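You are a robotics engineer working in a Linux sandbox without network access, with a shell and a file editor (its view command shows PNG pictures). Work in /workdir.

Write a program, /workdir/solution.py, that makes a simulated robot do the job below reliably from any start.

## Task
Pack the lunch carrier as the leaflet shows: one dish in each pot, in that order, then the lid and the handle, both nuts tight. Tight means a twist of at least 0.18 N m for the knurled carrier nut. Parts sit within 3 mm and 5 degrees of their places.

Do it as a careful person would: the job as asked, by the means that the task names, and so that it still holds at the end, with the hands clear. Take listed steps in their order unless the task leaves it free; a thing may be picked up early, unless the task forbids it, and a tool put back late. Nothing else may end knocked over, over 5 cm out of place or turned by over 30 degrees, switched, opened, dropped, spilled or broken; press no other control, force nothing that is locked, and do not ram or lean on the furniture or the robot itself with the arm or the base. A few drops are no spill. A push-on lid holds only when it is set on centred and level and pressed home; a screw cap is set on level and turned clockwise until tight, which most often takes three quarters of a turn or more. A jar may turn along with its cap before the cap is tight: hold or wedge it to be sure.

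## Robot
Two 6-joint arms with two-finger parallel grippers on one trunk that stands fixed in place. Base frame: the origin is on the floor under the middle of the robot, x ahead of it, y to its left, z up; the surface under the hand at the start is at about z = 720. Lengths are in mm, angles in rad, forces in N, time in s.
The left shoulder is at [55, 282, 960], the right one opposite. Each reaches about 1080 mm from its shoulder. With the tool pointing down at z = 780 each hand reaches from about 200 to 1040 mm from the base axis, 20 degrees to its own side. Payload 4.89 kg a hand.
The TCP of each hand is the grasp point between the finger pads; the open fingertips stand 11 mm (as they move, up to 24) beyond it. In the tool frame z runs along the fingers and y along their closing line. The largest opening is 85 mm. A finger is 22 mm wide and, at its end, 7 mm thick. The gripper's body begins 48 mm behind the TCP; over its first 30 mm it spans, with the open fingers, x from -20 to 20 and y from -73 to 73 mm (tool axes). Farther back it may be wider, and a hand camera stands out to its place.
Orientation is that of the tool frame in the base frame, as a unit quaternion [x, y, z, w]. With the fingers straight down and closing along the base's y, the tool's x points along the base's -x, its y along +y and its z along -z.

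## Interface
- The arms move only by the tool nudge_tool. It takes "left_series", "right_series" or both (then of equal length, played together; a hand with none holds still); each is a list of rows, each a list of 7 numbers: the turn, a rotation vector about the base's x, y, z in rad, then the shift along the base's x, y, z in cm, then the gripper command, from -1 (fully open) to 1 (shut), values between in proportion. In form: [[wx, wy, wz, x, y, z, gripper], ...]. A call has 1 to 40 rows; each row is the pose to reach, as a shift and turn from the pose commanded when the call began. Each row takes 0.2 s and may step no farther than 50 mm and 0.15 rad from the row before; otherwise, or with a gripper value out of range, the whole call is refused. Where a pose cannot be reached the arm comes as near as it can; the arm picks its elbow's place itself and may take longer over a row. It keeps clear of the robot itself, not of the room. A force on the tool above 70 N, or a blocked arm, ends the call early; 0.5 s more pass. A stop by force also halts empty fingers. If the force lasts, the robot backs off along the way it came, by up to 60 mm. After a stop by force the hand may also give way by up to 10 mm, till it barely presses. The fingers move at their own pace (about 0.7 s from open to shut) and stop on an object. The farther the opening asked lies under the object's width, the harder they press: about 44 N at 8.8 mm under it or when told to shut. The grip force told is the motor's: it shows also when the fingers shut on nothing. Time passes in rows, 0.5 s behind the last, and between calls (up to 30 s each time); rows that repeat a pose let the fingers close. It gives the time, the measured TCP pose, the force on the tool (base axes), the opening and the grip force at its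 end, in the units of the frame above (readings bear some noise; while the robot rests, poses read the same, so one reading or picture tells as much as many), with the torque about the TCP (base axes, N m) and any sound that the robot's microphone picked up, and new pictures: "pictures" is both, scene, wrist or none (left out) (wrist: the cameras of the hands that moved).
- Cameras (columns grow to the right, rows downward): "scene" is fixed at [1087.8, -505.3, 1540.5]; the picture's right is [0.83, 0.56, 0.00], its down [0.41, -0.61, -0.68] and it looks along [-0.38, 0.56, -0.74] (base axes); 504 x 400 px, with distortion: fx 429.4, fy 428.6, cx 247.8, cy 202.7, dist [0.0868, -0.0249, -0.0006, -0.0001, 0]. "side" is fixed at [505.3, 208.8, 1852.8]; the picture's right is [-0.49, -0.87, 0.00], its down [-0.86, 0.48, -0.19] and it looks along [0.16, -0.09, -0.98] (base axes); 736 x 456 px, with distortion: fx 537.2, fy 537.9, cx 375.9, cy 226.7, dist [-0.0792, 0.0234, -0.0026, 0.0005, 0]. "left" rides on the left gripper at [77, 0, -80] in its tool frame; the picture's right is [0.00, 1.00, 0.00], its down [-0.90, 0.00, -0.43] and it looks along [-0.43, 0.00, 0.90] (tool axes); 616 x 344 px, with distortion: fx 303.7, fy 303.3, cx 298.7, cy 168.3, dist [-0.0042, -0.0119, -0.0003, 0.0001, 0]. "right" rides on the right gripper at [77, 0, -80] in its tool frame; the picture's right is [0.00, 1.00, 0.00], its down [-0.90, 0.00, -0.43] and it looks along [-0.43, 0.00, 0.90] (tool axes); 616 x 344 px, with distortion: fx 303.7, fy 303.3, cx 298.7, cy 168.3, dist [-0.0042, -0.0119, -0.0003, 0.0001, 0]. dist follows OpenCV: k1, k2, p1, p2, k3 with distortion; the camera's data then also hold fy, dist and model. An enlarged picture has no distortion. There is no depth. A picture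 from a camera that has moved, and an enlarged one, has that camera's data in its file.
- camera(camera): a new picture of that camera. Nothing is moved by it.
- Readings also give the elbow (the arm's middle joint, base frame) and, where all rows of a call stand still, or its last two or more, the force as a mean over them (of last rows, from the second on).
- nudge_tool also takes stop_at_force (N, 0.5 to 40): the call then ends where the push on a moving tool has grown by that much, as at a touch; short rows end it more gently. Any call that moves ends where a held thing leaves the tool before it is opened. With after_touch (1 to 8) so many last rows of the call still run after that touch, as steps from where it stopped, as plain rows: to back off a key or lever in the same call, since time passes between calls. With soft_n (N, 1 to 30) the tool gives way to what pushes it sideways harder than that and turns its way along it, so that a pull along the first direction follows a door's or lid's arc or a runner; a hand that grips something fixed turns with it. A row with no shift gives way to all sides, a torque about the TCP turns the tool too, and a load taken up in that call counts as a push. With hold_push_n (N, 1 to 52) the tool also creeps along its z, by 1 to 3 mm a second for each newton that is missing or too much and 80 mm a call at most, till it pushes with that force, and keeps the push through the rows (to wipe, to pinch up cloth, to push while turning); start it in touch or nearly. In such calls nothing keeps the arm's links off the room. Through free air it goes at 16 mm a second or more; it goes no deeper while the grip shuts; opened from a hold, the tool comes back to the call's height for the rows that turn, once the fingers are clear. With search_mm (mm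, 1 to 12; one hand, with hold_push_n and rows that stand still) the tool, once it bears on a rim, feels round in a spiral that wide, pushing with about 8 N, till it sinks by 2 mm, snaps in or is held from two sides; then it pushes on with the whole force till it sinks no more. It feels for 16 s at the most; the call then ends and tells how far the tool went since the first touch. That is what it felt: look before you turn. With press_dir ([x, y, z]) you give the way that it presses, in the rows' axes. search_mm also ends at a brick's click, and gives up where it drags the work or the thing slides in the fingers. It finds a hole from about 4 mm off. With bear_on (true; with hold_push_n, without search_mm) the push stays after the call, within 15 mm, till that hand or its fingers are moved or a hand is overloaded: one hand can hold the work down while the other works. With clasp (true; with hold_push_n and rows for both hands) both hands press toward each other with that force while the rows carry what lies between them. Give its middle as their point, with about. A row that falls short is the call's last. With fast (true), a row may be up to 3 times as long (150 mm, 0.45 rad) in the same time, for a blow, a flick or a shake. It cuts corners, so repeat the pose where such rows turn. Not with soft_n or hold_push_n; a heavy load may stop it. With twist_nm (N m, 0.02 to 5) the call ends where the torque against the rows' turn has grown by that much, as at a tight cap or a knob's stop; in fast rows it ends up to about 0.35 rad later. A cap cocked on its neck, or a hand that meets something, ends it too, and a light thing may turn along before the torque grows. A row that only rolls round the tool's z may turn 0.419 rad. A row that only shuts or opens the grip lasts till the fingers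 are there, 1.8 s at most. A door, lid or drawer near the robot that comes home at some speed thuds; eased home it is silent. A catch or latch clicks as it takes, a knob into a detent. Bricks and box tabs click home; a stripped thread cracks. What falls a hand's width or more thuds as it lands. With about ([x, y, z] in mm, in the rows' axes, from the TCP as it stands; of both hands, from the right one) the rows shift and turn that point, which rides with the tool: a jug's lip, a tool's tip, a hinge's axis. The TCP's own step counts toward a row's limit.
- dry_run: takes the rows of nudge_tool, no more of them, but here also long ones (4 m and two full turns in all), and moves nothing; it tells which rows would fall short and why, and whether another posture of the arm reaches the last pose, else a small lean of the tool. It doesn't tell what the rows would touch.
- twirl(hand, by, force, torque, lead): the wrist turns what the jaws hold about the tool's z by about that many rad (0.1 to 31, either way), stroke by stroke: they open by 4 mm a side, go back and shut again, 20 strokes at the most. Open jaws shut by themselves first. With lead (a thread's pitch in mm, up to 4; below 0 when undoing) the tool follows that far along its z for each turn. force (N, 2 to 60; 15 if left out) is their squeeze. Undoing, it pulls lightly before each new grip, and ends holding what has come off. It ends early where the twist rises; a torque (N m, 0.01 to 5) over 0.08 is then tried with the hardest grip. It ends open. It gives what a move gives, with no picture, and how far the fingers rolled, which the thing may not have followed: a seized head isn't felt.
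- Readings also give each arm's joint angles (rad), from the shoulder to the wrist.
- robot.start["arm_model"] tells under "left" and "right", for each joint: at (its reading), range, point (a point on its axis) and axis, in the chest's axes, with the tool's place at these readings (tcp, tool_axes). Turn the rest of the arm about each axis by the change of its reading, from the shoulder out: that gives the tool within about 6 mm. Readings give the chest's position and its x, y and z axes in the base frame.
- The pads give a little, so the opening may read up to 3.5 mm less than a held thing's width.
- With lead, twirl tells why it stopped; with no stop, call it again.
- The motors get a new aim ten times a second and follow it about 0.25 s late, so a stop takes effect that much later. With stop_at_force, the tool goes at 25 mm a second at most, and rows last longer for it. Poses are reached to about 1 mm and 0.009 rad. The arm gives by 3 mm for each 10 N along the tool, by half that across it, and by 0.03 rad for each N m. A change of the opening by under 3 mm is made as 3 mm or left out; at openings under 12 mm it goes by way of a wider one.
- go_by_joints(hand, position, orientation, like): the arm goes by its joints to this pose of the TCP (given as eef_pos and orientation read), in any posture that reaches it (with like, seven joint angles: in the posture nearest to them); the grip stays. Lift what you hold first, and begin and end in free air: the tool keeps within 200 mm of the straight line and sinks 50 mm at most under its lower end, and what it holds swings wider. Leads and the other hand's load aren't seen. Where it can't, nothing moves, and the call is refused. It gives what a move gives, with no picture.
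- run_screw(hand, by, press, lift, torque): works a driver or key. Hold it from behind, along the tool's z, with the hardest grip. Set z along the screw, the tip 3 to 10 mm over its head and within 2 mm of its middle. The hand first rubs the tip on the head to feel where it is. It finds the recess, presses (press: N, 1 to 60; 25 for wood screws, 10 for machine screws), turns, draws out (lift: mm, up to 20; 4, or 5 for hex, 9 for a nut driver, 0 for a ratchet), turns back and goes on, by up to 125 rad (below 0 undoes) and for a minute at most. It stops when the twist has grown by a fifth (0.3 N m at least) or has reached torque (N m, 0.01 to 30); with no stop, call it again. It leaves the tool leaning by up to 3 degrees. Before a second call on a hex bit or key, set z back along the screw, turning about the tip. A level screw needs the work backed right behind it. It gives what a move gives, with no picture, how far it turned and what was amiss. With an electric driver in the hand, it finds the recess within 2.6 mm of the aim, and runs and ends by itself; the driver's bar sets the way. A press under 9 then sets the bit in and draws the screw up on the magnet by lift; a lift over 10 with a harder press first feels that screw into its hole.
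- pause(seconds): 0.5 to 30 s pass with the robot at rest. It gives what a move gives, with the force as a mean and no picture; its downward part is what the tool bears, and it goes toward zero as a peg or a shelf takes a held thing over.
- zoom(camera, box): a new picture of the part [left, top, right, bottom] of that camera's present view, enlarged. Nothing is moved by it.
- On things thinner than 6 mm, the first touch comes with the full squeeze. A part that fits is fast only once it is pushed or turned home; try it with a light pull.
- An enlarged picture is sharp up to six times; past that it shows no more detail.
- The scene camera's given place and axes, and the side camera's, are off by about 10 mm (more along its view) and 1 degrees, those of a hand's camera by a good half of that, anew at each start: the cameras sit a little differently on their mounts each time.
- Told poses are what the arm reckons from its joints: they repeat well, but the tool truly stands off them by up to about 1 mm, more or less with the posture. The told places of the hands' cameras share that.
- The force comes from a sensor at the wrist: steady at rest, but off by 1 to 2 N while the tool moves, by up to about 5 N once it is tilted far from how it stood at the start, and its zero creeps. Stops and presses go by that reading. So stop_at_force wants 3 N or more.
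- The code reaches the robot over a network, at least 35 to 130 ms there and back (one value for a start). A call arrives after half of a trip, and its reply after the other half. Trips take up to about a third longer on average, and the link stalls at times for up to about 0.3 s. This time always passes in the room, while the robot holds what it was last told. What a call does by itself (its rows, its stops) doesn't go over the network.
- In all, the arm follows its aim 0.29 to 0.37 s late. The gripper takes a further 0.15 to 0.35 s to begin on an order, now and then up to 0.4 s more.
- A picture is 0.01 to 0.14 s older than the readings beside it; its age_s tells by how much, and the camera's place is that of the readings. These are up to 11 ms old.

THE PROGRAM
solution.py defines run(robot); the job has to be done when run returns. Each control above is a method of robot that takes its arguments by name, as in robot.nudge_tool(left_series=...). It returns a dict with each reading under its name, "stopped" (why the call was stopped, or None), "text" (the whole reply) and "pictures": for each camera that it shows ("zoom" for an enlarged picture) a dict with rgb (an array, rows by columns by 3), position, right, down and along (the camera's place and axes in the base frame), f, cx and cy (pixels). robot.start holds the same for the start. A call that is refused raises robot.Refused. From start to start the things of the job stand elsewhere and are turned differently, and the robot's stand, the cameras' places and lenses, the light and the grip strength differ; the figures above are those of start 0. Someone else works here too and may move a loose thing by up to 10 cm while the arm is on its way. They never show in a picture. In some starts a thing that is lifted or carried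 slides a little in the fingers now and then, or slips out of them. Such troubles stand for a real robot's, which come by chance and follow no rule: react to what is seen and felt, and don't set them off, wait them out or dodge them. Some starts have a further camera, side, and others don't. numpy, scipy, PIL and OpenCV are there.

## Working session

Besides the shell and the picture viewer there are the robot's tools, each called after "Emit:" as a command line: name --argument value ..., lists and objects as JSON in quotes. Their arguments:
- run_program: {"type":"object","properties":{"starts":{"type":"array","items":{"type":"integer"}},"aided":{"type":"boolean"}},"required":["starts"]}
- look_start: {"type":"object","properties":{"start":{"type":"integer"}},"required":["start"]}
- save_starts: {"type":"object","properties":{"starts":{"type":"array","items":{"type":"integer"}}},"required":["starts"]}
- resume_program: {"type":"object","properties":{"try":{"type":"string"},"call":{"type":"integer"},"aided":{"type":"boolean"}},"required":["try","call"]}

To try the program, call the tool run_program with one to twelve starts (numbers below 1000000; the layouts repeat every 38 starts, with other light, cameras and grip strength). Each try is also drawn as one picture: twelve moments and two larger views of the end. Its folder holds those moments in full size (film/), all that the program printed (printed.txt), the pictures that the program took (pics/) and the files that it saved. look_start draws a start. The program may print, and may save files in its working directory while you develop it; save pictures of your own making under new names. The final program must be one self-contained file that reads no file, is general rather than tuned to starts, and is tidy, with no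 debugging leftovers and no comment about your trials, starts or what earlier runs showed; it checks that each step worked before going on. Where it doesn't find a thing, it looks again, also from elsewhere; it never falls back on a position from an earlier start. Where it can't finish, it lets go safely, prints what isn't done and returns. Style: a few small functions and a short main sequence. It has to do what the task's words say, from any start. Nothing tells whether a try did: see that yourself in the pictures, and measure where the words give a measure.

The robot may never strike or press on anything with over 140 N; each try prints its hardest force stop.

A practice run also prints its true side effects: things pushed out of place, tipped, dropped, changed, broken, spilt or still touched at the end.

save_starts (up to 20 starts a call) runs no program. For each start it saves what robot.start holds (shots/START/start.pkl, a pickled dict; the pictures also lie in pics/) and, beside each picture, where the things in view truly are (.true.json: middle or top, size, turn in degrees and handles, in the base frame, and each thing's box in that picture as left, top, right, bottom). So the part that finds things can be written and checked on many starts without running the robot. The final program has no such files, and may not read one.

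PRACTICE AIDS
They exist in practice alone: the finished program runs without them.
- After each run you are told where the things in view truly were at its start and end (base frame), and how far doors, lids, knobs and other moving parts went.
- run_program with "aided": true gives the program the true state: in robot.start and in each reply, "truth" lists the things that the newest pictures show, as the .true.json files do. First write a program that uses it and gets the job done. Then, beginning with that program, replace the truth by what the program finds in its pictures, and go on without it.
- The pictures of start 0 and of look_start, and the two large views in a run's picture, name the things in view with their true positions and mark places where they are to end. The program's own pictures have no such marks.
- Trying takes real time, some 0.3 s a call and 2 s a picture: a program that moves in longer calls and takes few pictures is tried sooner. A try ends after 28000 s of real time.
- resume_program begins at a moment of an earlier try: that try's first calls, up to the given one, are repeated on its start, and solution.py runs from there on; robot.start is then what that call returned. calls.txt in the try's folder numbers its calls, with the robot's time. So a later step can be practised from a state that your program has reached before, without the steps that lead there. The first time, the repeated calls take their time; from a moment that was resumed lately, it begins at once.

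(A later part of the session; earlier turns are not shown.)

```bash
cd /workdir; cat src/d_job.py
```

```text
# ---------------------------------------------------------------- knowing where things are

SURVEY = {'left': (320, 110), 'right': (-440, -270, -90)}       # the y of each survey picture
STEREO = ((-50, -90), (-50, 90)), ((15, -45), (-125, 45))       # pairs of stations about a part


class Table:
    """The two hands and all the parts, with what is known of their places."""

    def __init__(self, robot):
        self.hands = [Hand(robot, side) for side in ('left', 'right')]
        self.frame, self.lid, self.handle = Part(FRAME), Part(LID), Part(HANDLE)
        self.pots, self.nuts = [Part(POT) for _ in DISHES], [Part(NUT), Part(NUT)]
        self.dishes = [Part(kind) for kind in DISHES]
        self.parts = [self.frame, *self.pots, self.lid, self.handle, *self.dishes[::-1], *self.nuts]
        self.flat_places = []

    def others(self, part):
        return [other for other in self.parts if other is not part and other.known]

    def call_on(self, hand):
        """Gets the other hand out of this one's way."""
        for other in self.hands:
            if other is not hand:
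                other.park()

    def survey(self, round):
        views = []
        for hand in self.hands:
            self.call_on(hand)
            for y in SURVEY[hand.side]:
                hand.travel(hand.eased(tool((600 + 70 * round, y - 35 * round * hand.out, 1100), 0, 0.1 + 0.1 * round)))
                views.append(hand.look())
            if hand.wood is None:
                hand.wood = wood_colour([view for view in views if view.hand is hand])
        return views

    def calibrate(self, views):
        """Each hand's camera is checked on a pot or the lid, one that stands near the robot."""
        marks = [(kind, foot) for kind, count in ((POT, 5), (LID, 1))
                 for foot in islice(sightings(kind, views, BOARD), count) if foot[1] < 330]
        for hand in self.hands[::-1]:
            self.call_on(hand)
            marks.sort(key=lambda mark: norm(mark[1][:2] - (550, 250 * hand.out)))
            if not any(hand.calibrate(*mark) for mark in marks[:3]):
                raise Trouble(f'the {hand.side} camera could not be calibrated')

    def stack(self, part):
        """The parts that are on this one's rods."""
        return [other for other in self.parts if other.on is part and other.kind.entry is not None]

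    def mark(self, part):
        """What the part is told by: a loaded frame by its topmost pot, lid or handle."""
        return max((other for other in self.stack(part) if other.kind.eared),
                   key=lambda other: other.local[2, 3], default=part)

    def fit_carrier(self, views, T, free):
        """Fits the frame together with its stack, which has some play and so counts for less."""
        stack = self.stack(self.frame)
        carrier = replace(FRAME, pieces=FRAME.pieces + [replace(piece, T=part.local @ piece.T, weight=0.3)
                                                        for part in stack for piece in part.kind.pieces])
        for view in views:
            view.behind([other for other in self.others(self.frame) if other not in stack])
        T = fit(carrier, views, T, free=free)
        return T, match(carrier, views, T)

    def measure(self, part, views):
        """The part's pose in these views, and how well it matches."""
        mark, guess = self.mark(part), part.T
        T, score = recognise(mark.kind, [view.behind(self.others(mark)) for view in views], mark.T,
                             0.8 if mark.kind is POT else 0.85)
        if mark is part:
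            return T, score
        T = pose((*T[:2, 3], guess[2, 3]), heading(nearest_spin(FRAME, T, guess)) * Z)
        return max((self.fit_carrier(views, start, (0, 0, 1, 1, 1, 1))
                    for start in (guess, T, T @ turned(0.05), T @ turned(-0.05))), key=lambda result: result[1])

    def examine(self, part, hand=None, pairs=STEREO):
        """Measures the part from two sides, near where it is thought to be. Gives the views if it is there."""
        x, y, _ = part.middle
        hand = hand or min(self.hands, key=lambda hand: norm(hand.shoulder - part.middle))
        self.call_on(hand)
        tall = part.points[:, 2].max() > 800        # then the hand leans, or its fingers would hide the top
        middle = np.array([min(x, 900) + 25 * tall, min(y, 240), SAFE_HEIGHT + 75.0 * tall])     # clear of the wall
        lean = min((y - middle[1]) / 500, 0.6), -0.25 * tall
        excess = max(hand.stretch(tool(middle + (-50, -90 * hand.out, 0), *lean)) - LONGEST, 0)
        middle[:2] += min(excess, 60) * unit(hand.shoulder[:2] - middle[:2])
        for pair in pairs:
            views = []
            stations = [tool(middle + (*step, 0), *lean) for step in pair]
            for station in sorted(stations, key=lambda T: distance(T, hand.T)):
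                hand.travel(hand.eased(station))
                views.append(hand.look(np.vstack([part.points, self.mark(part).points]), 22))
            T, score = self.measure(part, views)
            twins = [other for other in self.others(part) if other.kind is part.kind and distance(other.T, T) < 15]
            if score > GOOD_MATCH and plausible(part.kind, views, T) and not twins:
                part.T = nearest_spin(part.kind, T, part.T)
                return views
        return None

    def spot(self, part, views):
        """Examines the likeliest places in the survey till the part is found."""
        mark = self.mark(part)
        rise = 0 if mark is part else mark.local[2, 3]
        taken = [other.middle[:2] for other in self.others(part) if other.on is not part]
        feet = sightings(mark.kind, views, BOARD + rise)
        for foot in islice((foot for foot in feet if all(norm(foot[:2] - t) > 30 for t in taken)), 5):
            part.on, part.local = None, pose(foot - rise * Z)
            with suppress(Trouble):
                if self.examine(part, pairs=STEREO[:1]):
                    return True
        part.local = None
        return False

    def find(self, parts, views=None):
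        for round in range(3):
            views = views or self.survey(round)
            parts, views = [part for part in parts if not self.spot(part, views)], None
            if not parts:
                return
        raise GiveUp(f'the {parts[0].kind.name} is not to be found')

    def see(self, part, hand=None):
        """Measures the part anew. If it has gone it is looked for, and the step in hand starts over."""
        views = self.examine(part, hand)
        if not views:
            if part.seat is not None:
                part.on, part.local = None, self.frame.T @ part.seat
            if part.seat is None or not self.examine(part, pairs=STEREO[:1]):
                self.find([part])
            raise Trouble(f'the {part.kind.name} was not where it had been')
        return views

    def take_stock(self):
        views = self.survey(0)
        self.calibrate(views)
        self.find(self.parts, views)
        self.pots.sort(key=lambda pot: distance(pot.T, self.frame.T))
        self.nuts.sort(key=lambda nut: nut.T[1, 3])
        feet = [part.T[:3, 3] for part in self.parts
                if part.kind not in DISHES and tilt(part.T) < 0.01 and abs(part.T[2, 3] - BOARD) < 4]
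        self.flat_places = feet + [place for ends in combinations(feet, 2) for place in np.linspace(*ends, 7)[1:-1]]


# ---------------------------------------------------------------- moving the parts

APPROACH, LIFT = 70, 40
PEEK = {LID: (-25, 0, 0), HANDLE: (0, 25, 0)}       # tool shifts that bring a rod into sight past the part
NUDGES = (0, 0), (1.1, 0), (-1.1, 0), (0, 1.1), (0, -1.1), (2.2, 0), (-2.2, 0)      # along the tool's x and y


def awkwardness(hand, part, solids, T, grasp, rise):
    """The cost of holding the part at T by this grasp and lifting it; infinite where that cannot be done."""
    at = T @ grasp
    strain = hand.strain(at)
    if strain == math.inf or max(hand.stretch(backed(at, APPROACH)), hand.stretch(raised(at, rise))) > LONGEST:
        return math.inf
    points, wrist = gripper(part.kind.grip.loose)[1], hand.wrist(at)
    heights = apply(at, points)[:, 2]
    floor = np.where(points[:, 2] > -30, apply(T, part.kind.points)[:, 2].min() + 1.5, BOARD + 12)
    if (heights < floor).any() or wrist[:, 2].min() < BOARD + 80:
        return math.inf
    swept = np.vstack([apply(backed(at, length), points) for length in (0, APPROACH / 2, APPROACH)])
    room = min(clearance(solids, swept[swept[:, 2] < SAFE_HEIGHT - 30]), clearance(solids, wrist) - 60)
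    return strain + 8 / room if room > 1 else math.inf


def plan(table, part, goals, rise, daring):
    """The best hand and grasp to bring the part to one of the goals: (hand, grasp, start, goal)."""
    kind, options = part.kind, []
    starts, ends = ([T @ turned(a) for T in poses for a in around(kind.spins)] for poses in ([part.T], goals))
    at_start, at_end = (solids_of([other for other in table.others(part) if other.on is not part
                                   and min(distance(other.T, T) for T in poses) < 380]) for poses in ([part.T], goals))

    def best(poses, solids, lift):
        costs = [awkwardness(hand, part, solids, T, grasp, lift) + daring * np.random.random() for T in poses]
        return min(costs), int(np.argmin(costs))

    for hand in table.hands:
        for swivel, spin, lean, axis in kind.grip.ways:
            grasp = kind.grip.pose(swivel, spin, lean, axis)
            take, start = best(starts, at_start, LIFT)
            leave, end = best(ends, at_end, rise) if take < math.inf else (math.inf, 0)
            options.append((take + leave + 2 * abs(lean) + 3 * abs(math.sin(swivel)), hand, grasp, starts[start], ends[end]))
    cost, *choice = min(options, key=lambda option: option[0])
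    return choice if cost < math.inf else None


def take(table, hand, part, grasp, start):
    kind, part.T = part.kind, start
    views = table.see(part, hand)
    if distance(part.T, start) > 8 or norm(rotvec(inv(start) @ part.T)) > 0.25:
        raise Trouble(f'the {kind.name} has shifted')
    room = clearance(solids_of(table.others(part)), apply(part.T @ grasp, gripper(kind.grip.wide)[1]))
    hand.grip(kind.grip.wide if room > 3 else kind.grip.loose)
    hand.travel(backed(part.T @ grasp, APPROACH))
    views.append(hand.look(part.points).behind(table.others(part)))
    T, score = recognise(kind, views, part.T, 0.7)
    T = nearest_spin(kind, T, part.T)
    if score < FAIR_MATCH or distance(T, part.T) > 8 or norm(rotvec(inv(T) @ part.T)) > 0.25:
        raise Trouble(f'the {kind.name} has shifted')
    part.T = part.home = T
    hand.go(backed(T @ grasp, 32))
    if hand.go(T @ grasp, step=3, touch=4) and distance(hand.T, T @ grasp) > 3:
        raise Trouble(f'the fingers met something beside the {kind.name}')
    if kind in DISHES:
        hand.pinch(kind.grip, kind.grip.force + 0.3 * part.slips)
    else:
        hand.grip(kind.grip.squeeze)
    if not hand.holds(kind):
        raise Trouble(f'the fingers missed the {kind.name}')
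    part.rest_on(hand)
    hand.load = part


def pick(table, hand, part, grasp, start):
    take(table, hand, part, grasp, start)
    hand.go(raised(hand.T, LIFT), step=10)


def held_pose(part, view):
    """How the part sits in the fingers."""
    kind, eye = part.kind, view.eye[:3, 3]
    free = 1, 1, kind in (POT, LID), 1, 1, 1
    T = max((fit(kind, [view], start, free=free) for start in (part.T, align(kind, [view], part.T, 24))),
            key=lambda T: match(kind, [view], T))
    if kind.eared:
        T = polish(kind, [view], T, free)
    if match(kind, [view], T, 3 if kind in DISHES else None) < FAIR_MATCH:
        raise Trouble(f'the {kind.name} has slipped')
    if kind not in DISHES:
        return T
    # A squeezed dish looks smaller, so only a clear change of its bearing counts; it stays midway between the fingers.
    slide, across = eye + unit(apply(T, kind.middle) - eye) * norm(part.middle - eye) - part.middle, part.on.T[:3, 1]
    slide -= (slide @ across) * across
    return pose(slide * (norm(slide) > 2.5)) @ part.T


def check_load(table, hand, part):
    """Measures how the part sits in the fingers and where the frame's rods stand, in one picture."""
    view, sideways = hand.look(), (0, 0, 0, 1, 1, 0)
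    part.T = held_pose(part, view)
    T, score = table.fit_carrier([view], table.frame.T, sideways)
    if score < FAIR_MATCH:
        raise Trouble('the frame has shifted')
    view.behind(table.others(table.frame))
    table.frame.T = fit(replace(FRAME, pieces=THREADS), [view], T, (4, 3, 2, 2), sideways)


def hover_height(seat):
    """How far above its seat a part is clear of the rods."""
    return ROD_TOP + 14 - seat[2, 3]


def insert(table, hand, part, seat):
    """Lowers the held part along the rods to its seat, a pose in the frame."""
    frame, kind = table.frame, part.kind
    hover = hover_height(seat) + 32 * (kind is NUT)     # from nearer, a nut would hide its rod

    def aim(lift, nudge=(0, 0)):
        return raised(frame.T @ seat @ inv(part.local), lift) @ pose((*nudge, 0))

    def lift():
        return (inv(frame.T) @ part.T)[2, 3] - seat[2, 3]

    if kind in DISHES:
        free, stages = 36, [(6, 4), (0, 1.5)]
    else:
        meeting = ROD_TOP - seat[2, 3] - kind.entry
        free, stages = meeting + 4, [(meeting - 5, 0.7), (5, 5), (-8, 1.5)]
    for nudge in NUDGES:
        hand.travel(hand.eased(aim(hover) @ pose(PEEK.get(kind, (0, 0, 0)))))
        check_load(table, hand, part)
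        hand.go(hand.eased(aim(hover - 4, nudge)))
        hand.go(aim(free, nudge), step=20)
        for height, step in stages:
            if hand.go(aim(height, nudge), step, touch=4):
                break
        if kind is NUT and lift() > 2.5:
            hand.feel()
        if lift() < 2.5 and (kind is not NUT or lift() > -3.5):     # beside its rod, a nut goes deeper
            return
        if hand.go(raised(hand.T, max(free - lift(), 0)), step=4, touch=7):     # it has caught, and is not to be forced
            return
        hand.go(hand.eased(raised(hand.T, hover - lift())), step=10)
    raise Trouble(f'the {kind.name} does not go home')


def set_down(hand, part, place):
    """Lowers the held part till it stands at this pose, or touches something."""
    goal = place @ inv(part.local)
    hand.travel(raised(goal, LIFT))
    if not hand.go(raised(goal, 8), step=4, touch=4):
        hand.go(raised(goal, -2), step=1.5, touch=3)


def release(hand, onto=None):
    part, hand.load = hand.load, None
    hand.grip(part.kind.grip.loose)
    part.rest_on(onto)
    hand.go(raised(hand.T, 35), step=12)
    hand.go(hand.aloft(hand.T))
    hand.grip(85)


def let_go(table):
    """Puts back what a hand still holds, and raises the hands."""
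    for hand in table.hands:
        part = hand.load
        if part and hand.holds(part.kind):
            set_down(hand, part, part.home)
            release(hand)
        elif part:
            part.on, part.local, hand.load = None, pose((*part.T[:2, 3], BOARD), rotvec(part.home)), None
            part.slips += 1
        if hand.T[2, 3] < SAFE_HEIGHT - 5:
            if hand.force > EMPTY:
                hand.grip(min(hand.width + 8, 85))
            hand.go(backed(hand.T, 25), step=10)
            hand.go(hand.aloft(hand.T))
        hand.grip(85)


def seated(table, part, slack):
    """A dish has room in its pot, and is allowed this much slack."""
    M = inv(table.frame.T @ part.seat) @ part.T
    if part.kind in DISHES:
        return norm(M[:2, 3]) < slack and abs(M[2, 3]) < 5 and tilt(M) < 0.25
    return norm(M[:2, 3]) < 3 and abs(M[2, 3]) < 3 and tilt(M) < 0.14


def resting(kind, place, lean, bearing):
    T = turned(bearing) @ turned(lean, Y)
    return pose(place - apply(T, kind.points)[:, 2].min() * Z) @ T


def free_places(table, part):
    """A few places on the board with room for the part, those that both hands reach first."""
    solids, places = solids_of(table.others(part)), []
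    room = np.vstack([part.kind.points @ turned(a)[:3, :3] for a in around(4)])
    for place in sorted(table.flat_places, key=lambda place: max(hand.stretch(tool(place)) for hand in table.hands)):
        if all(norm(place - other) > 70 for other in places) and clearance(solids, place + room) > 10:
            places.append(place)
    return places[:6]


def restage(table, part, daring):
    """Stands the part in a better place: upright or, if it is a nut that lies far over, more nearly so."""
    kind, places, choice = part.kind, free_places(table, part), None
    for lean in (0, 0.85, 1.57, 1.7, 1.8) if kind is NUT else (0,):
        bearings = around(6) if lean else around(4)[2:3 + kind.eared]
        goals = [resting(kind, place, lean, bearing) for place in places for bearing in bearings][:12]
        choice = choice or goals and plan(table, part, goals, LIFT, daring)
    if not choice:
        raise Trouble(f'no way to grasp the {kind.name}')
    hand, grasp, start, end = choice
    pick(table, hand, part, grasp, start)
    set_down(hand, part, end)
    release(hand)
    return hand


def carry(table, part, daring):
    """Brings the part to its seat, or restages it if no grasp serves both ends."""
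    rise = LIFT if part.kind in DISHES else hover_height(part.seat)      # a dish may lean on its way down
    choice = plan(table, part, [table.frame.T @ part.seat], rise, daring)
    if not choice:
        return restage(table, part, daring)
    hand, grasp, start, end = choice
    seat = inv(table.frame.T) @ end
    table.see(table.frame, hand)
    pick(table, hand, part, grasp, start)
    insert(table, hand, part, seat)
    release(hand, table.frame)
    part.local = seat
    return hand


def pack(table, part, seat):
    """Works at the part till it is seen in its seat."""
    part.seat, hand, troubles = seat, None, 0
    for attempt in range(12):
        try:
            if attempt:
                let_go(table)
                table.see(table.frame, hand)
                table.see(part, hand)
            if seated(table, part, 2.5 if attempt < 3 else 25):
                part.rest_on(table.frame)
                part.local = nearest_spin(part.kind, seat, part.local)
                return
            hand = carry(table, part, 0.7 * troubles)
        except Trouble as trouble:
            print(f'Trying again: {trouble}.')
            hand, troubles = None, troubles + 1
    raise GiveUp(f'the {part.kind.name} could not be put in its place')


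def stacking_list(table):
    """The leaflet's order: each part with its seat in the frame."""
    for level, (pot, food) in enumerate(zip(table.pots, table.dishes)):
        yield pot, pose((POT_SEAT + level * POT_STEP) * Z)
        yield food, pose((POT_SEAT + level * POT_STEP + POT_FLOOR) * Z)
    yield table.lid, pose(LID_SEAT * Z)
    yield table.handle, pose(HANDLE_SEAT * Z)
```

```bash
cd /workdir; cat src/e_nuts.py src/f_main.py; cat dev/wrap.py dev/lib.py dev/build.py
```

```text
# ---------------------------------------------------------------- turning the nuts

STROKE = 0.5        # the fingers clear the handle within this angle, either way
SNUG, FIRM, AMPLE = 0.13, 0.24, 0.38        # twists in N m; the task asks for 0.18


class Turner:
    """A hand at a nut on its rod. It turns the nut in short strokes and holds it in between,
    so that the carrier does not turn along with the other nut."""

    def __init__(self, table, hand, nut):
        self.handle, self.hand, self.nut = table.handle, hand, nut
        self.snug = self.tight = False
        nut.local = pose(nut.local[:3, 3]) @ turned(math.pi * (nut.local[0, 3] > 0))    # camera outward
        leans = [x * X + y * Y for x in np.linspace(-0.3, 0.3, 21) for y in np.linspace(-0.4, 0, 14)]
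        self.grasp = min((NUT.grip.pose(0, 0, norm(lean), unit(lean)) for lean in leans), key=self.awkwardness)

    def awkwardness(self, grasp):
        stretch = max(self.hand.stretch(self.nut.T @ turned(a) @ grasp) for a in (-STROKE, 0, STROKE))
        return max(stretch + 5 - LONGEST, 0) + norm(grasp[:2, 2] * (30, 60))

    def at(self, angle, lift=0):
        return raised(self.nut.T @ turned(angle) @ self.grasp, lift)

    def on_thread(self, angle):
        return self.at(angle, (angle - STROKE) / math.tau * NUT_PITCH), self.hand.opening

    def measure(self, lift=0):
        """Measures the nut from both ends of the stroke."""
        hand, nut, views = self.hand, self.nut, []
        hand.grip(NUT.grip.loose)
        for angle in (-STROKE, STROKE):
            hand.travel(hand.eased(self.at(angle, lift)))
            views.append(hand.look(nut.points, 8).behind([self.handle]))
        T = fit(NUT, views, nut.T, (6, 5, 4, 3, 2, 2), (0, 0, 0, 1, 1, 1))
        if match(NUT, views, T) < FAIR_MATCH:
            raise Trouble('a nut is not where it had been')
        nut.T = T

    def take_hold(self, opening):
        self.hand.grip(NUT.grip.loose)
        self.hand.go(self.at(STROKE))
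        self.hand.grip(opening)
        if abs(self.hand.width - NUT.grip.width) > 2.5:
            raise Trouble('the fingers missed a nut')

    def arrive(self):
        self.measure(30)
        self.hand.go(self.hand.eased(self.at(0, 20)))
        if self.hand.go(self.at(0), step=3, touch=4):
            raise Trouble('the fingers met something beside a nut')
        self.measure()
        self.take_hold(NUT.grip.squeeze)

    def run_down(self):
        """One quick, light stroke, which ends where the nut comes to bear."""
        self.take_hold(NUT.grip.squeeze)
        self.snug = bool(self.hand.play([self.on_thread(a) for a in np.linspace(STROKE, -STROKE, 9)[1:]], twist_nm=SNUG))
        self.nut.local[2, 3] = max(self.nut.local[2, 3] - STROKE / math.pi * NUT_PITCH, NUT_SEAT - 1)

    def twist(self, angle):
        self.hand.play([self.on_thread(angle)] * 5)
        return self.hand.moment[2]

    def tighten(self):
        """One slow stroke with the hardest grip. The nut is tight when it withstands the twist."""
        self.hand.grip(NUT.grip.loose)
        self.hand.go(self.at(STROKE))
        zero, twists = self.twist(STROKE), []
        self.take_hold(0)
        for angle in np.linspace(STROKE, -STROKE, 26)[1:]:
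            twists.append(self.twist(angle) - zero)
            self.tight = len(twists) > 3 and (min(twists[-4:]) > FIRM or min(twists[-2:]) > AMPLE)
            if self.tight:
                return


def face_robot(table, daring):
    """Turns the carrier by its handle, if need be, so that each hand has one rod on its side."""
    frame, handle = table.frame, table.handle
    skew = heading(frame.T) % math.pi - math.pi / 2
    if abs(skew) < 0.45:
        return
    choice = plan(table, handle, [handle.T @ turned(-skew)], 0, daring)
    if not choice:
        raise Trouble('no way to grasp the handle')
    hand, grasp, start, end = choice
    take(table, hand, handle, grasp, start)
    start, held = frame.T, inv(frame.T) @ hand.T
    try:
        for angle in np.linspace(0, heading(inv(handle.T) @ end), 13)[1:]:
            frame.T = start @ turned(angle)
            hand.go(frame.T @ held, step=3)
    finally:
        release(hand, frame)
        handle.local = nearest_spin(HANDLE, handle.seat, handle.local)
    table.see(frame)


def start_nuts(table):
    """Sets a nut on each rod."""
    left = math.copysign(1, table.frame.T[1, 0])
    for nut, side in zip(table.nuts, (-left, left)):
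        if nut.on is table.frame:
            table.see(nut)
        if nut.on is not table.frame or norm(nut.local[:2, 3] - (side * ROD_X, 0)) > 4:
            pack(table, nut, pose((side * ROD_X, 0, NUT_START)))


def turn_nuts(table):
    """Both nuts go down in step, or the first would lever up the lid."""
    nuts = sorted(table.nuts, key=lambda nut: -nut.T[1, 3])
    turners = [Turner(table, hand, nut) for hand, nut in zip(table.hands, nuts)]
    table.call_on(turners[0].hand)
    try:
        for turner in turners:
            turner.arrive()
        for _ in range(55):
            for turner in turners:
                if not turner.snug:
                    turner.run_down()
                elif not turner.tight and all(each.snug for each in turners):
                    turner.tighten()
    finally:
        for hand in table.hands:
            hand.grip(NUT.grip.loose)
    for turner in turners:
        turner.measure()
        if not turner.tight or turner.nut.local[2, 3] > NUT_SEAT + 2.5:
            raise Trouble('a nut is not down and tight')


def fasten(table):
    for attempt in range(5):
        try:
            let_go(table)
            table.see(table.frame)
            face_robot(table, 0.7 * attempt)
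            start_nuts(table)
            return turn_nuts(table)
        except Trouble as trouble:
            print(f'Trying again: {trouble}.')
    raise GiveUp('the nuts could not be tightened')


def withdraw(table):
    for _ in range(3):
        try:
            let_go(table)
            for hand in table.hands:
                hand.park()
            return
        except Trouble as trouble:
            print(f'Trying again: {trouble}.')


def run(robot):
    table = Table(robot)
    try:
        table.take_stock()
        for part, seat in stacking_list(table):
            pack(table, part, seat)
        fasten(table)
        print('The carrier is packed, and both nuts are tight.')
    except (GiveUp, Trouble, robot.Refused) as reason:
        print(f'The job is not done: {reason}.')
    withdraw(table)


# ================= development wrapper =================
import pickle as _pickle, time as _time, sys as _sys
np.set_printoptions(precision=2, suppress=True, linewidth=200)
_S = dict(clock=0, calls=0, pics=0, truth=[], log=[], table=None)
_F = open('log.txt', 'w'); _print = print
def _log(*a): _print('[%4d %5.0f p%d]' % (_S['calls'], _S['clock'], _S['pics']), *a, file=_F); _F.flush()
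def print(*a): _log('>>>', *a); _print('[%d]' % _S['calls'], *a)
class _Spy:
    def __init__(s, r): s._r = r; s.start = r.start; s.Refused = r.Refused
    def __getattr__(s, n):
        def call(**kw):
            r = getattr(s._r, n)(**kw); _S['calls'] += 1; _S['clock'] = r.get('clock', _S['clock']); _S['last'] = r
            if r.get('pictures'): _S['pics'] += 1; _S['truth'] = r.get('truth', [])
            extra = [l for l in r['text'].split('\n') if l and not l.startswith(('left_', 'right_', 'chest', 'clock', 'left j', 'right j', 'stopped'))] if n == 'nudge_tool' else []
            if r.get('stopped') or extra:
                side = 'left' if 'left_series' in kw else 'right'
                _log('   stop', side, (r.get('stopped') or '')[:60], r[side + '_eef_pos'], r[side + '_wrist_force'], r[side + '_grip_width'], str(extra)[:150])
            return r
        return call
def _err(kind, T):
    c = apply(T, kind.middle); ts = [t for t in _S['truth'] if t['name'].endswith(kind.name)]
    s = '%s yaw %.1f tilt %.1f' % (T[:3, 3].round(1), math.degrees(math.atan2(T[1, 0], T[0, 0])), math.degrees(tilt(T)))
    if not ts: return s
    t = min(ts, key=lambda t: norm(c - t['centre']))
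    return s + ' ERR %s yaw %.1f tilt %.1f' % ((c - t['centre']).round(1), (math.degrees(math.atan2(T[1, 0], T[0, 0])) - t['yaw'] + 90) % 180 - 90 if kind.eared else 0, math.degrees(tilt(T)) - t['tilt'])
_View = View.__init__
def _vi(s, picture, hand):
    _View(s, picture, hand); s.n = _S['calls']
    _S.setdefault('pix', {})[s.n] = dict(picture, rgb=cv2.imencode('.png', picture['rgb'])[1], side=hand.side, T=hand.T, width=hand.width)
View.__init__ = _vi
def _keep(tag, kind, views, T0, T, score):
    _S['log'].append(dict(tag=tag, kind=kind.name, views=[(v.n, v.hand.mount, v.hidden_by) for v in views], T0=T0, T=T, score=score, truth=_S['truth']))
_recognise = recognise
def recognise(kind, views, guess, *a):
    t0 = _time.process_time(); T, score = _recognise(kind, views, guess, *a); _keep('rec', kind, views, guess, T, score)
    _log(' see', kind.name, views[0].hand.side, 'match %.2f' % score, _err(kind, T), '%.1fs' % (_time.process_time() - t0)); return T, score
_cal = Hand.calibrate
def _calibrate(s, kind, foot):
    ok = _cal(s, kind, foot); _log('calibrate', s.side, kind.name, foot, ok, s.mount[:3, 3], np.degrees(rotvec(s.mount))); return ok
Hand.calibrate = _calibrate
_pinch = Hand.pinch
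def _pi(s, grip, force):
    n = _S['calls']; _pinch(s, grip, force); _log('   pinch', grip.width, 'opening %.1f' % s.opening, 'width', s.width, 'force', s.force, 'calls', _S['calls'] - n)
Hand.pinch = _pi
_plausible = plausible
def plausible(kind, views, T):
    ok = _plausible(kind, views, T)
    if not ok: _log('   implausible', kind.name)
    return ok
_plan = plan
def plan(table, part, goals, *a):
    t0 = _time.process_time(); c = _plan(table, part, goals, *a)
    _log('PLAN', part.kind.name, len(goals), c and (c[0].side, attitude(c[2] @ c[1]), attitude(c[3] @ c[1])), '%.1fs' % (_time.process_time() - t0)); return c
_match = match
def match(kind, views, T, *a):
    q = _match(kind, views, T, *a); who = _sys._getframe(1).f_code.co_name
    if who in ('held_pose', 'fit_carrier', 'calibrate', 'measure'):
        _keep(who, kind, views, T, T, q); _S.setdefault('q', []).append('%s %.2f' % (kind.name, q))
        if who in ('measure',): _log('  ', who, kind.name, '%.2f' % q, _err(kind, T))
    return q
_check_load = check_load
def check_load(table, hand, part):
    a, b = part.local, table.frame.T; _S['q'] = []
    try: _check_load(table, hand, part)
    finally: _log('   load', _S['q'][-2:], 'w', hand.width, hand.force, 'd', (part.local - a)[:3, 3], np.degrees(rotvec(inv(a) @ part.local)), 'frame d', (table.frame.T - b)[:2, 3], '|', _err(part.kind, part.T).split('ERR')[-1], '|', _err(FRAME, table.frame.T).split('ERR')[-1])
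_release = release
def release(hand, onto=None):
    part = hand.load; _log('   release', part.kind.name, (inv(onto.T) @ part.T)[:3, 3] if onto else part.T[:3, 3], 'gf', _S['last'].get(hand.side + '_grip_force')); _release(hand, onto)
def _state(table):
    idx = {id(p): i for i, p in enumerate(table.parts)}
    return dict(parts=[(p.local, idx.get(id(p.on))) for p in table.parts], pots=[idx[id(p)] for p in table.pots], nuts=[idx[id(p)] for p in table.nuts],
                hands=[(h.mount, h.wood, h.opening) for h in table.hands], flat=table.flat_places)
_pack = pack
def pack(table, part, seat):
    if part.on is table.frame and _RESUME: part.seat = seat; return
    _S.setdefault('states', {})[_S['calls']] = _state(table); _log('PACK', part.kind.name); _pack(table, part, seat); _S['states'][_S['calls']] = _state(table)
_tighten = Turner.tighten; _twist = Turner.twist
def _tw(s, a):
    m = _twist(s, a); _S['tw'].append(m); return m
def _ti(s):
    _S['tw'] = []
    try: _tighten(s)
    finally: _log('tighten', s.hand.side, 'strokes', getattr(s, 'n', 0), ' '.join('%.2f' % (m - _S['tw'][0]) for m in _S['tw'][1:]), s.tight)
    if s.tight: print('tight', s.hand.side, getattr(s, 'n', 0), '%.2f' % (max(_S['tw']) - _S['tw'][0]))
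    s.n = getattr(s, 'n', 0) + (len(_S['tw']) - 1) / 25
_down = Turner.run_down
def _rd(s): _down(s); s.n = getattr(s, 'n', 0) + 1
Turner.twist, Turner.tighten, Turner.run_down = _tw, _ti, _rd
_measure = Table.measure
def _me(s, part, views):
    T, q = _measure(s, part, views)
    if s.mark(part) is not part: _log('   carrier %.2f' % q, _err(FRAME, T))
    return T, q
Table.measure = _me
_turn_nuts = turn_nuts
def turn_nuts(table):
    _S.setdefault('states', {})[_S['calls']] = _state(table); _log('TURN'); _turn_nuts(table)
_fasten = fasten
def fasten(table):
    _S.setdefault('states', {})[_S['calls']] = _state(table); _log('FASTEN'); _fasten(table); _log('nuts', [n.local[:3, 3] for n in table.nuts])
_stock = Table.take_stock
def _take_stock(table):
    _S['table'] = table
    if not _RESUME: return _stock(table)
    st = _pickle.loads(_RESUME)
    for p, (local, on) in zip(table.parts, st['parts']): p.local, p.on = (None if local is None else np.array(local)), None if on is None else table.parts[on]
    table.pots, table.nuts = [table.parts[i] for i in st['pots']], [table.parts[i] for i in st['nuts']]
    for h, (m, w, o) in zip(table.hands, st['hands']): h.mount, h.wood, h.opening = np.array(m), np.array(w), o
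    feet = table.flat_places = [np.array(T) if np.ndim(T) == 1 else np.array(T)[:3, 3] for T in st['flat']]
    if len(feet) < 10: table.flat_places = feet + [place for ends in combinations(feet, 2) for place in np.linspace(*ends, 7)[1:-1]]
Table.take_stock = _take_stock
_run = run
def run(robot):
    if _RESUME:
        for k, v in _pickle.loads(_START).items(): robot.start.setdefault(k, v)
        if 'left' not in (robot.start.get('pictures') or {}) or 'right' not in robot.start['pictures']:
            robot.start['pictures'] = {s: robot.camera(camera=s)['pictures'][s] for s in ('left', 'right')}
    try: _run(_Spy(robot))
    finally:
        print('END %.0f s' % _S['clock']); _pickle.dump({k: _S.get(k) for k in ('log', 'pix', 'states')}, open('log.pkl', 'wb'))
import sys,glob,pickle,time,os
os.environ.setdefault('OMP_NUM_THREADS','1'); os.environ.setdefault('OPENBLAS_NUM_THREADS','1')
sys.path.insert(0,'/workdir')
for f in sorted(glob.glob('/workdir/src/*.py')): exec(compile(open(f).read(),f,'exec'))
from truth import truth
np.set_printoptions(precision=2,suppress=True,linewidth=200)
class FakeHand:
    def __init__(s): s.mount=np.eye(4); s.wood=np.zeros(3)
def kind_of(name):
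    for k in [FRAME,POT,LID,HANDLE,NUT]+DISHES:
        if name.endswith(k.name): return k
def tpose(t): return pose([*t['centre'][:2],t['centre'][2]-t['size'][2]/2],Z*math.radians(t['yaw']))
def load6(run):
    hands={'left':FakeHand(),'right':FakeHand()}; out=[]
    for e in pickle.load(open(run+'/log.pkl','rb')):
        pic=dict(e['pic']); pic['rgb']=cv2.imdecode(pic['rgb'],1)
        if e['tag']=='pair':
            k=norm(np.array(e['t']['centre'])-pic['position'])/pic['f']/float(os.environ.get('MMPX',0.42))
            if k<1:
                pic['rgb']=cv2.resize(pic['rgb'],None,fx=k,fy=k,interpolation=cv2.INTER_AREA); pic['f']*=k; pic['cx']=(pic['cx']+.5)*k-.5; pic['cy']=(pic['cy']+.5)*k-.5
        h=hands[e['side']]; h.T=np.eye(4); h.T[:3,:3]=e['R']; h.T[:3,3]=e['p']; h.width=e['w']
        v=View(pic,h); v.rgb=pic['rgb']; v.tag,v.t,v.side=e['tag'],e['t'],e['side']; out.append(v)
    return out
def draw(kind,T,v,scale=1,im=None):
    if im is None: im=cv2.resize(v.rgb,None,fx=scale,fy=scale,interpolation=cv2.INTER_CUBIC)
    for p in trace(kind,T,v)[1]: cv2.circle(im,tuple(np.round(((p+.5)*scale-.5)*16).astype(int)),12,(255,0,255),-1,cv2.LINE_AA,4)
    return im
def tile(ims,out,cols=3):
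    h=max(i.shape[0] for i in ims); w=max(i.shape[1] for i in ims)
    W=np.zeros((h*((len(ims)+cols-1)//cols),w*cols,3),np.uint8)
    for k,i in enumerate(ims): W[h*(k//cols):h*(k//cols)+i.shape[0],w*(k%cols):w*(k%cols)+i.shape[1]]=i
    if os.path.exists(out): os.remove(out)
    cv2.imwrite(out,W[...,::-1])
def loadlog(run):
    L=pickle.load(open('/workdir/runs/'+run+'/log.pkl','rb')); cache={}
    def view(n,mount,hidden):
        pic=dict(L['pix'][n]); pic['rgb']=cv2.imdecode(pic['rgb'],1)
        h=FakeHand(); h.T,h.width,h.mount,h.side=pic['T'],pic['width'],mount,pic['side']
        v=View(pic,h); v.rgb=pic['rgb']; v.hidden_by=hidden; v.n=n; return v
    for e in L['log']:
        e['get']=lambda e=e:[view(*x) for x in e['views']]; e['run']=run; e['K']=kind_of(e['kind']); e['n']=e['views'][-1][0]
        ts=[t for t in e['truth'] if t['name'].endswith(e['kind'])]
        e['t']=min(ts,key=lambda t:norm(apply(e['T'],e['K'].middle)-t['centre'])) if ts else None
    return L['log']
def crop(kind,T,v,size=400,marks=True,pad=1.35):
    p=v.project(apply(T,kind.points)); c=(p.max(0)+p.min(0))/2; r=(p.max(0)-p.min(0)).max()/2*pad; k=size/2/r
    im=cv2.warpAffine(v.rgb,np.array([[k,0,size/2-k*c[0]],[0,k,size/2-k*c[1]]]),(size,size),flags=cv2.INTER_CUBIC)
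    if marks:
        for q in trace(kind,T,v)[1]: cv2.circle(im,tuple(np.round(((q-c)*k+size/2)*16).astype(int)),20,(255,0,255),-1,cv2.LINE_AA,4)
    return im
"""build.py [dev [RUN CALL]] : concatenates src into solution.py"""
import sys,glob,pickle,numpy as np
s=''.join(open(f).read() for f in sorted(glob.glob('/workdir/src/*.py')))
if len(sys.argv)>1:
    s+=open('/workdir/dev/wrap.py').read(); res=st=None
    def plain(x):
        if isinstance(x,np.ndarray): return x.tolist()
        if isinstance(x,dict): return {k:plain(v) for k,v in x.items()}
        if isinstance(x,(list,tuple)): return [plain(v) for v in x]
        return x
    if len(sys.argv)>3:
        res=pickle.dumps(plain(pickle.load(open(f'/workdir/runs/{sys.argv[2]}/log.pkl','rb'))['states'][int(sys.argv[3])]))
        s0=pickle.load(open('/workdir/shots/0/start.pkl','rb')); st=pickle.dumps({k:s0[k] for k in('arm_model','chest position')})
    s+=f'_RESUME={res!r}\n_START={st!r}\n'
    if len(sys.argv)>4: s+=open(sys.argv[4]).read()
open('/workdir/solution.py','w').write(s); compile(s,'solution.py','exec'); print(len(s.split('\n')),'lines')
```

```bash
cd /workdir; for s in 191 193 194 195 196 197 198 206 208 215 221 222; do echo == $s; grep -E "pinch" runs/032_start$s/log.txt | cut -c1-120; done; echo; for s in 71 73; do grep pinch runs/030_start$s/log.txt; done
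```

```text
== 191
[ 161   257 p60]    pinch 56 opening 49.6 width 49.3 force 2.2 calls 7
[ 290   462 p80]    pinch 54 opening 47.7 width 48.0 force 1.6 calls 55
[ 368   590 p95]    pinch 54 opening 50.7 width 50.9 force 2.4 calls 25
[ 513   832 p129]    pinch 54 opening 48.2 width 48.3 force 1.2 calls 50
[ 572   931 p143]    pinch 54 opening 52.7 width 52.5 force 1.6 calls 5
== 193
[ 163   271 p60]    pinch 56 opening 49.6 width 49.6 force 3.3 calls 7
[ 246   412 p80]    pinch 54 opening 52.2 width 51.1 force 3.9 calls 10
[ 388   691 p124]    pinch 49 opening 46.7 width 47.2 force 2.0 calls 10
[ 469   866 p144]    pinch 54 opening 47.0 width 47.5 force 2.9 calls 7
== 194
[ 190   301 p66]    pinch 56 opening 48.6 width 47.3 force 1.9 calls 21
[ 235   367 p74]    pinch 56 opening 49.1 width 47.6 force 1.7 calls 14
[ 332   528 p101]    pinch 56 opening 49.1 width 47.3 force 1.9 calls 14
== 195
[ 168   268 p62]    pinch 56 opening 49.6 width 49.1 force 2.1 calls 7
[ 258   416 p82]    pinch 54 opening 51.7 width 51.6 force 1.5 calls 15
[ 337   543 p102]    pinch 49 opening 47.2 width 47.5 force 3.1 calls 5
[ 433   696 p129]    pinch 54 opening 47.0 width 46.7 force 2.9 calls 7
== 196
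[ 159   252 p58]    pinch 56 opening 49.6 width 48.9 force 2.0 calls 7
[ 290   466 p84]    pinch 54 opening 51.7 width 51.6 force 1.4 calls 15
[ 346   549 p93]    pinch 54 opening 50.7 width 50.7 force 2.5 calls 25
[ 424   675 p113]    pinch 49 opening 47.2 width 48.0 force 2.8 calls 5
[ 554   888 p135]    pinch 54 opening 44.5 width 44.4 force 1.4 calls 42
[ 628   992 p154]    pinch 54 opening 46.5 width 44.4 force 2.3 calls 14
== 197
[ 155   232 p58]    pinch 56 opening 49.6 width 49.6 force 2.5 calls 7
[ 239   363 p78]    pinch 54 opening 52.2 width 51.8 force 1.7 calls 10
[ 318   487 p98]    pinch 49 opening 47.2 width 48.0 force 2.5 calls 5
[ 399   614 p118]    pinch 54 opening 47.0 width 47.4 force 3.9 calls 7
== 198
[ 173   277 p64]    pinch 56 opening 49.6 width 49.1 force 2.0 calls 7
[ 261   416 p84]    pinch 54 opening 51.7 width 52.1 force 1.7 calls 15
[ 339   534 p104]    pinch 49 opening 47.2 width 47.5 force 3.7 calls 5
[ 418   654 p124]    pinch 54 opening 47.0 width 47.5 force 2.2 calls 7
== 206
[ 175   271 p66]    pinch 56 opening 49.6 width 49.7 force 2.0 calls 7
[ 257   398 p86]    pinch 54 opening 52.2 width 52.3 force 1.4 calls 10
[ 342   525 p107]    pinch 49 opening 47.2 width 48.0 force 1.7 calls 5
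[ 422   657 p127]    pinch 54 opening 47.0 width 47.5 force 2.4 calls 7
== 208
[ 185   299 p60]    pinch 56 opening 48.1 width 48.7 force 1.7 calls 28
== 215
[ 159   250 p58]    pinch 56 opening 49.6 width 50.5 force 2.5 calls 7
[ 253   404 p78]    pinch 54 opening 51.2 width 51.5 force 1.9 calls 20
[ 331   529 p98]    pinch 49 opening 47.2 width 47.9 force 1.8 calls 5
[ 412   667 p118]    pinch 54 opening 47.0 width 47.9 force 2.8 calls 7
== 221
[ 159   248 p58]    pinch 56 opening 49.6 width 50.5 force 2.1 calls 7
[ 248   393 p78]    pinch 54 opening 51.7 width 52.1 force 1.3 calls 15
[ 330   526 p98]    pinch 49 opening 47.2 width 47.5 force 2.8 calls 5
[ 411   660 p118]    pinch 54 opening 47.0 width 47.9 force 2.1 calls 7
== 222
[ 165   257 p60]    pinch 56 opening 49.6 width 49.2 force 3.1 calls 7
[ 249   386 p80]    pinch 54 opening 52.2 width 52.0 force 1.5 calls 10
[ 328   508 p100]    pinch 49 opening 47.2 width 48.4 force 3.6 calls 5
[ 409   633 p120]    pinch 54 opening 47.0 width 47.2 force 2.8 calls 7

[ 182   274 p65]    pinch 56 opening 49.6 width 49.1 force 2.0 calls 7
[ 222   338 p74]    pinch 56 opening 49.6 width 49.7 force 2.1 calls 7
[ 264   399 p84]    pinch 56 opening 49.6 width 49.1 force 2.0 calls 7
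[ 350   529 p104]    pinch 54 opening 51.7 width 52.0 force 1.8 calls 15
[ 428   661 p124]    pinch 49 opening 47.2 width 48.0 force 3.2 calls 5
[ 508   780 p144]    pinch 54 opening 47.0 width 46.8 force 2.0 calls 7
[ 165   259 p62]    pinch 56 opening 49.6 width 50.4 force 2.1 calls 7
[ 254   398 p82]    pinch 54 opening 51.7 width 52.1 force 1.4 calls 15
[ 333   522 p102]    pinch 49 opening 47.2 width 48.1 force 3.0 calls 5
[ 466   730 p135]    pinch 54 opening 47.0 width 48.5 force 2.9 calls 7
```

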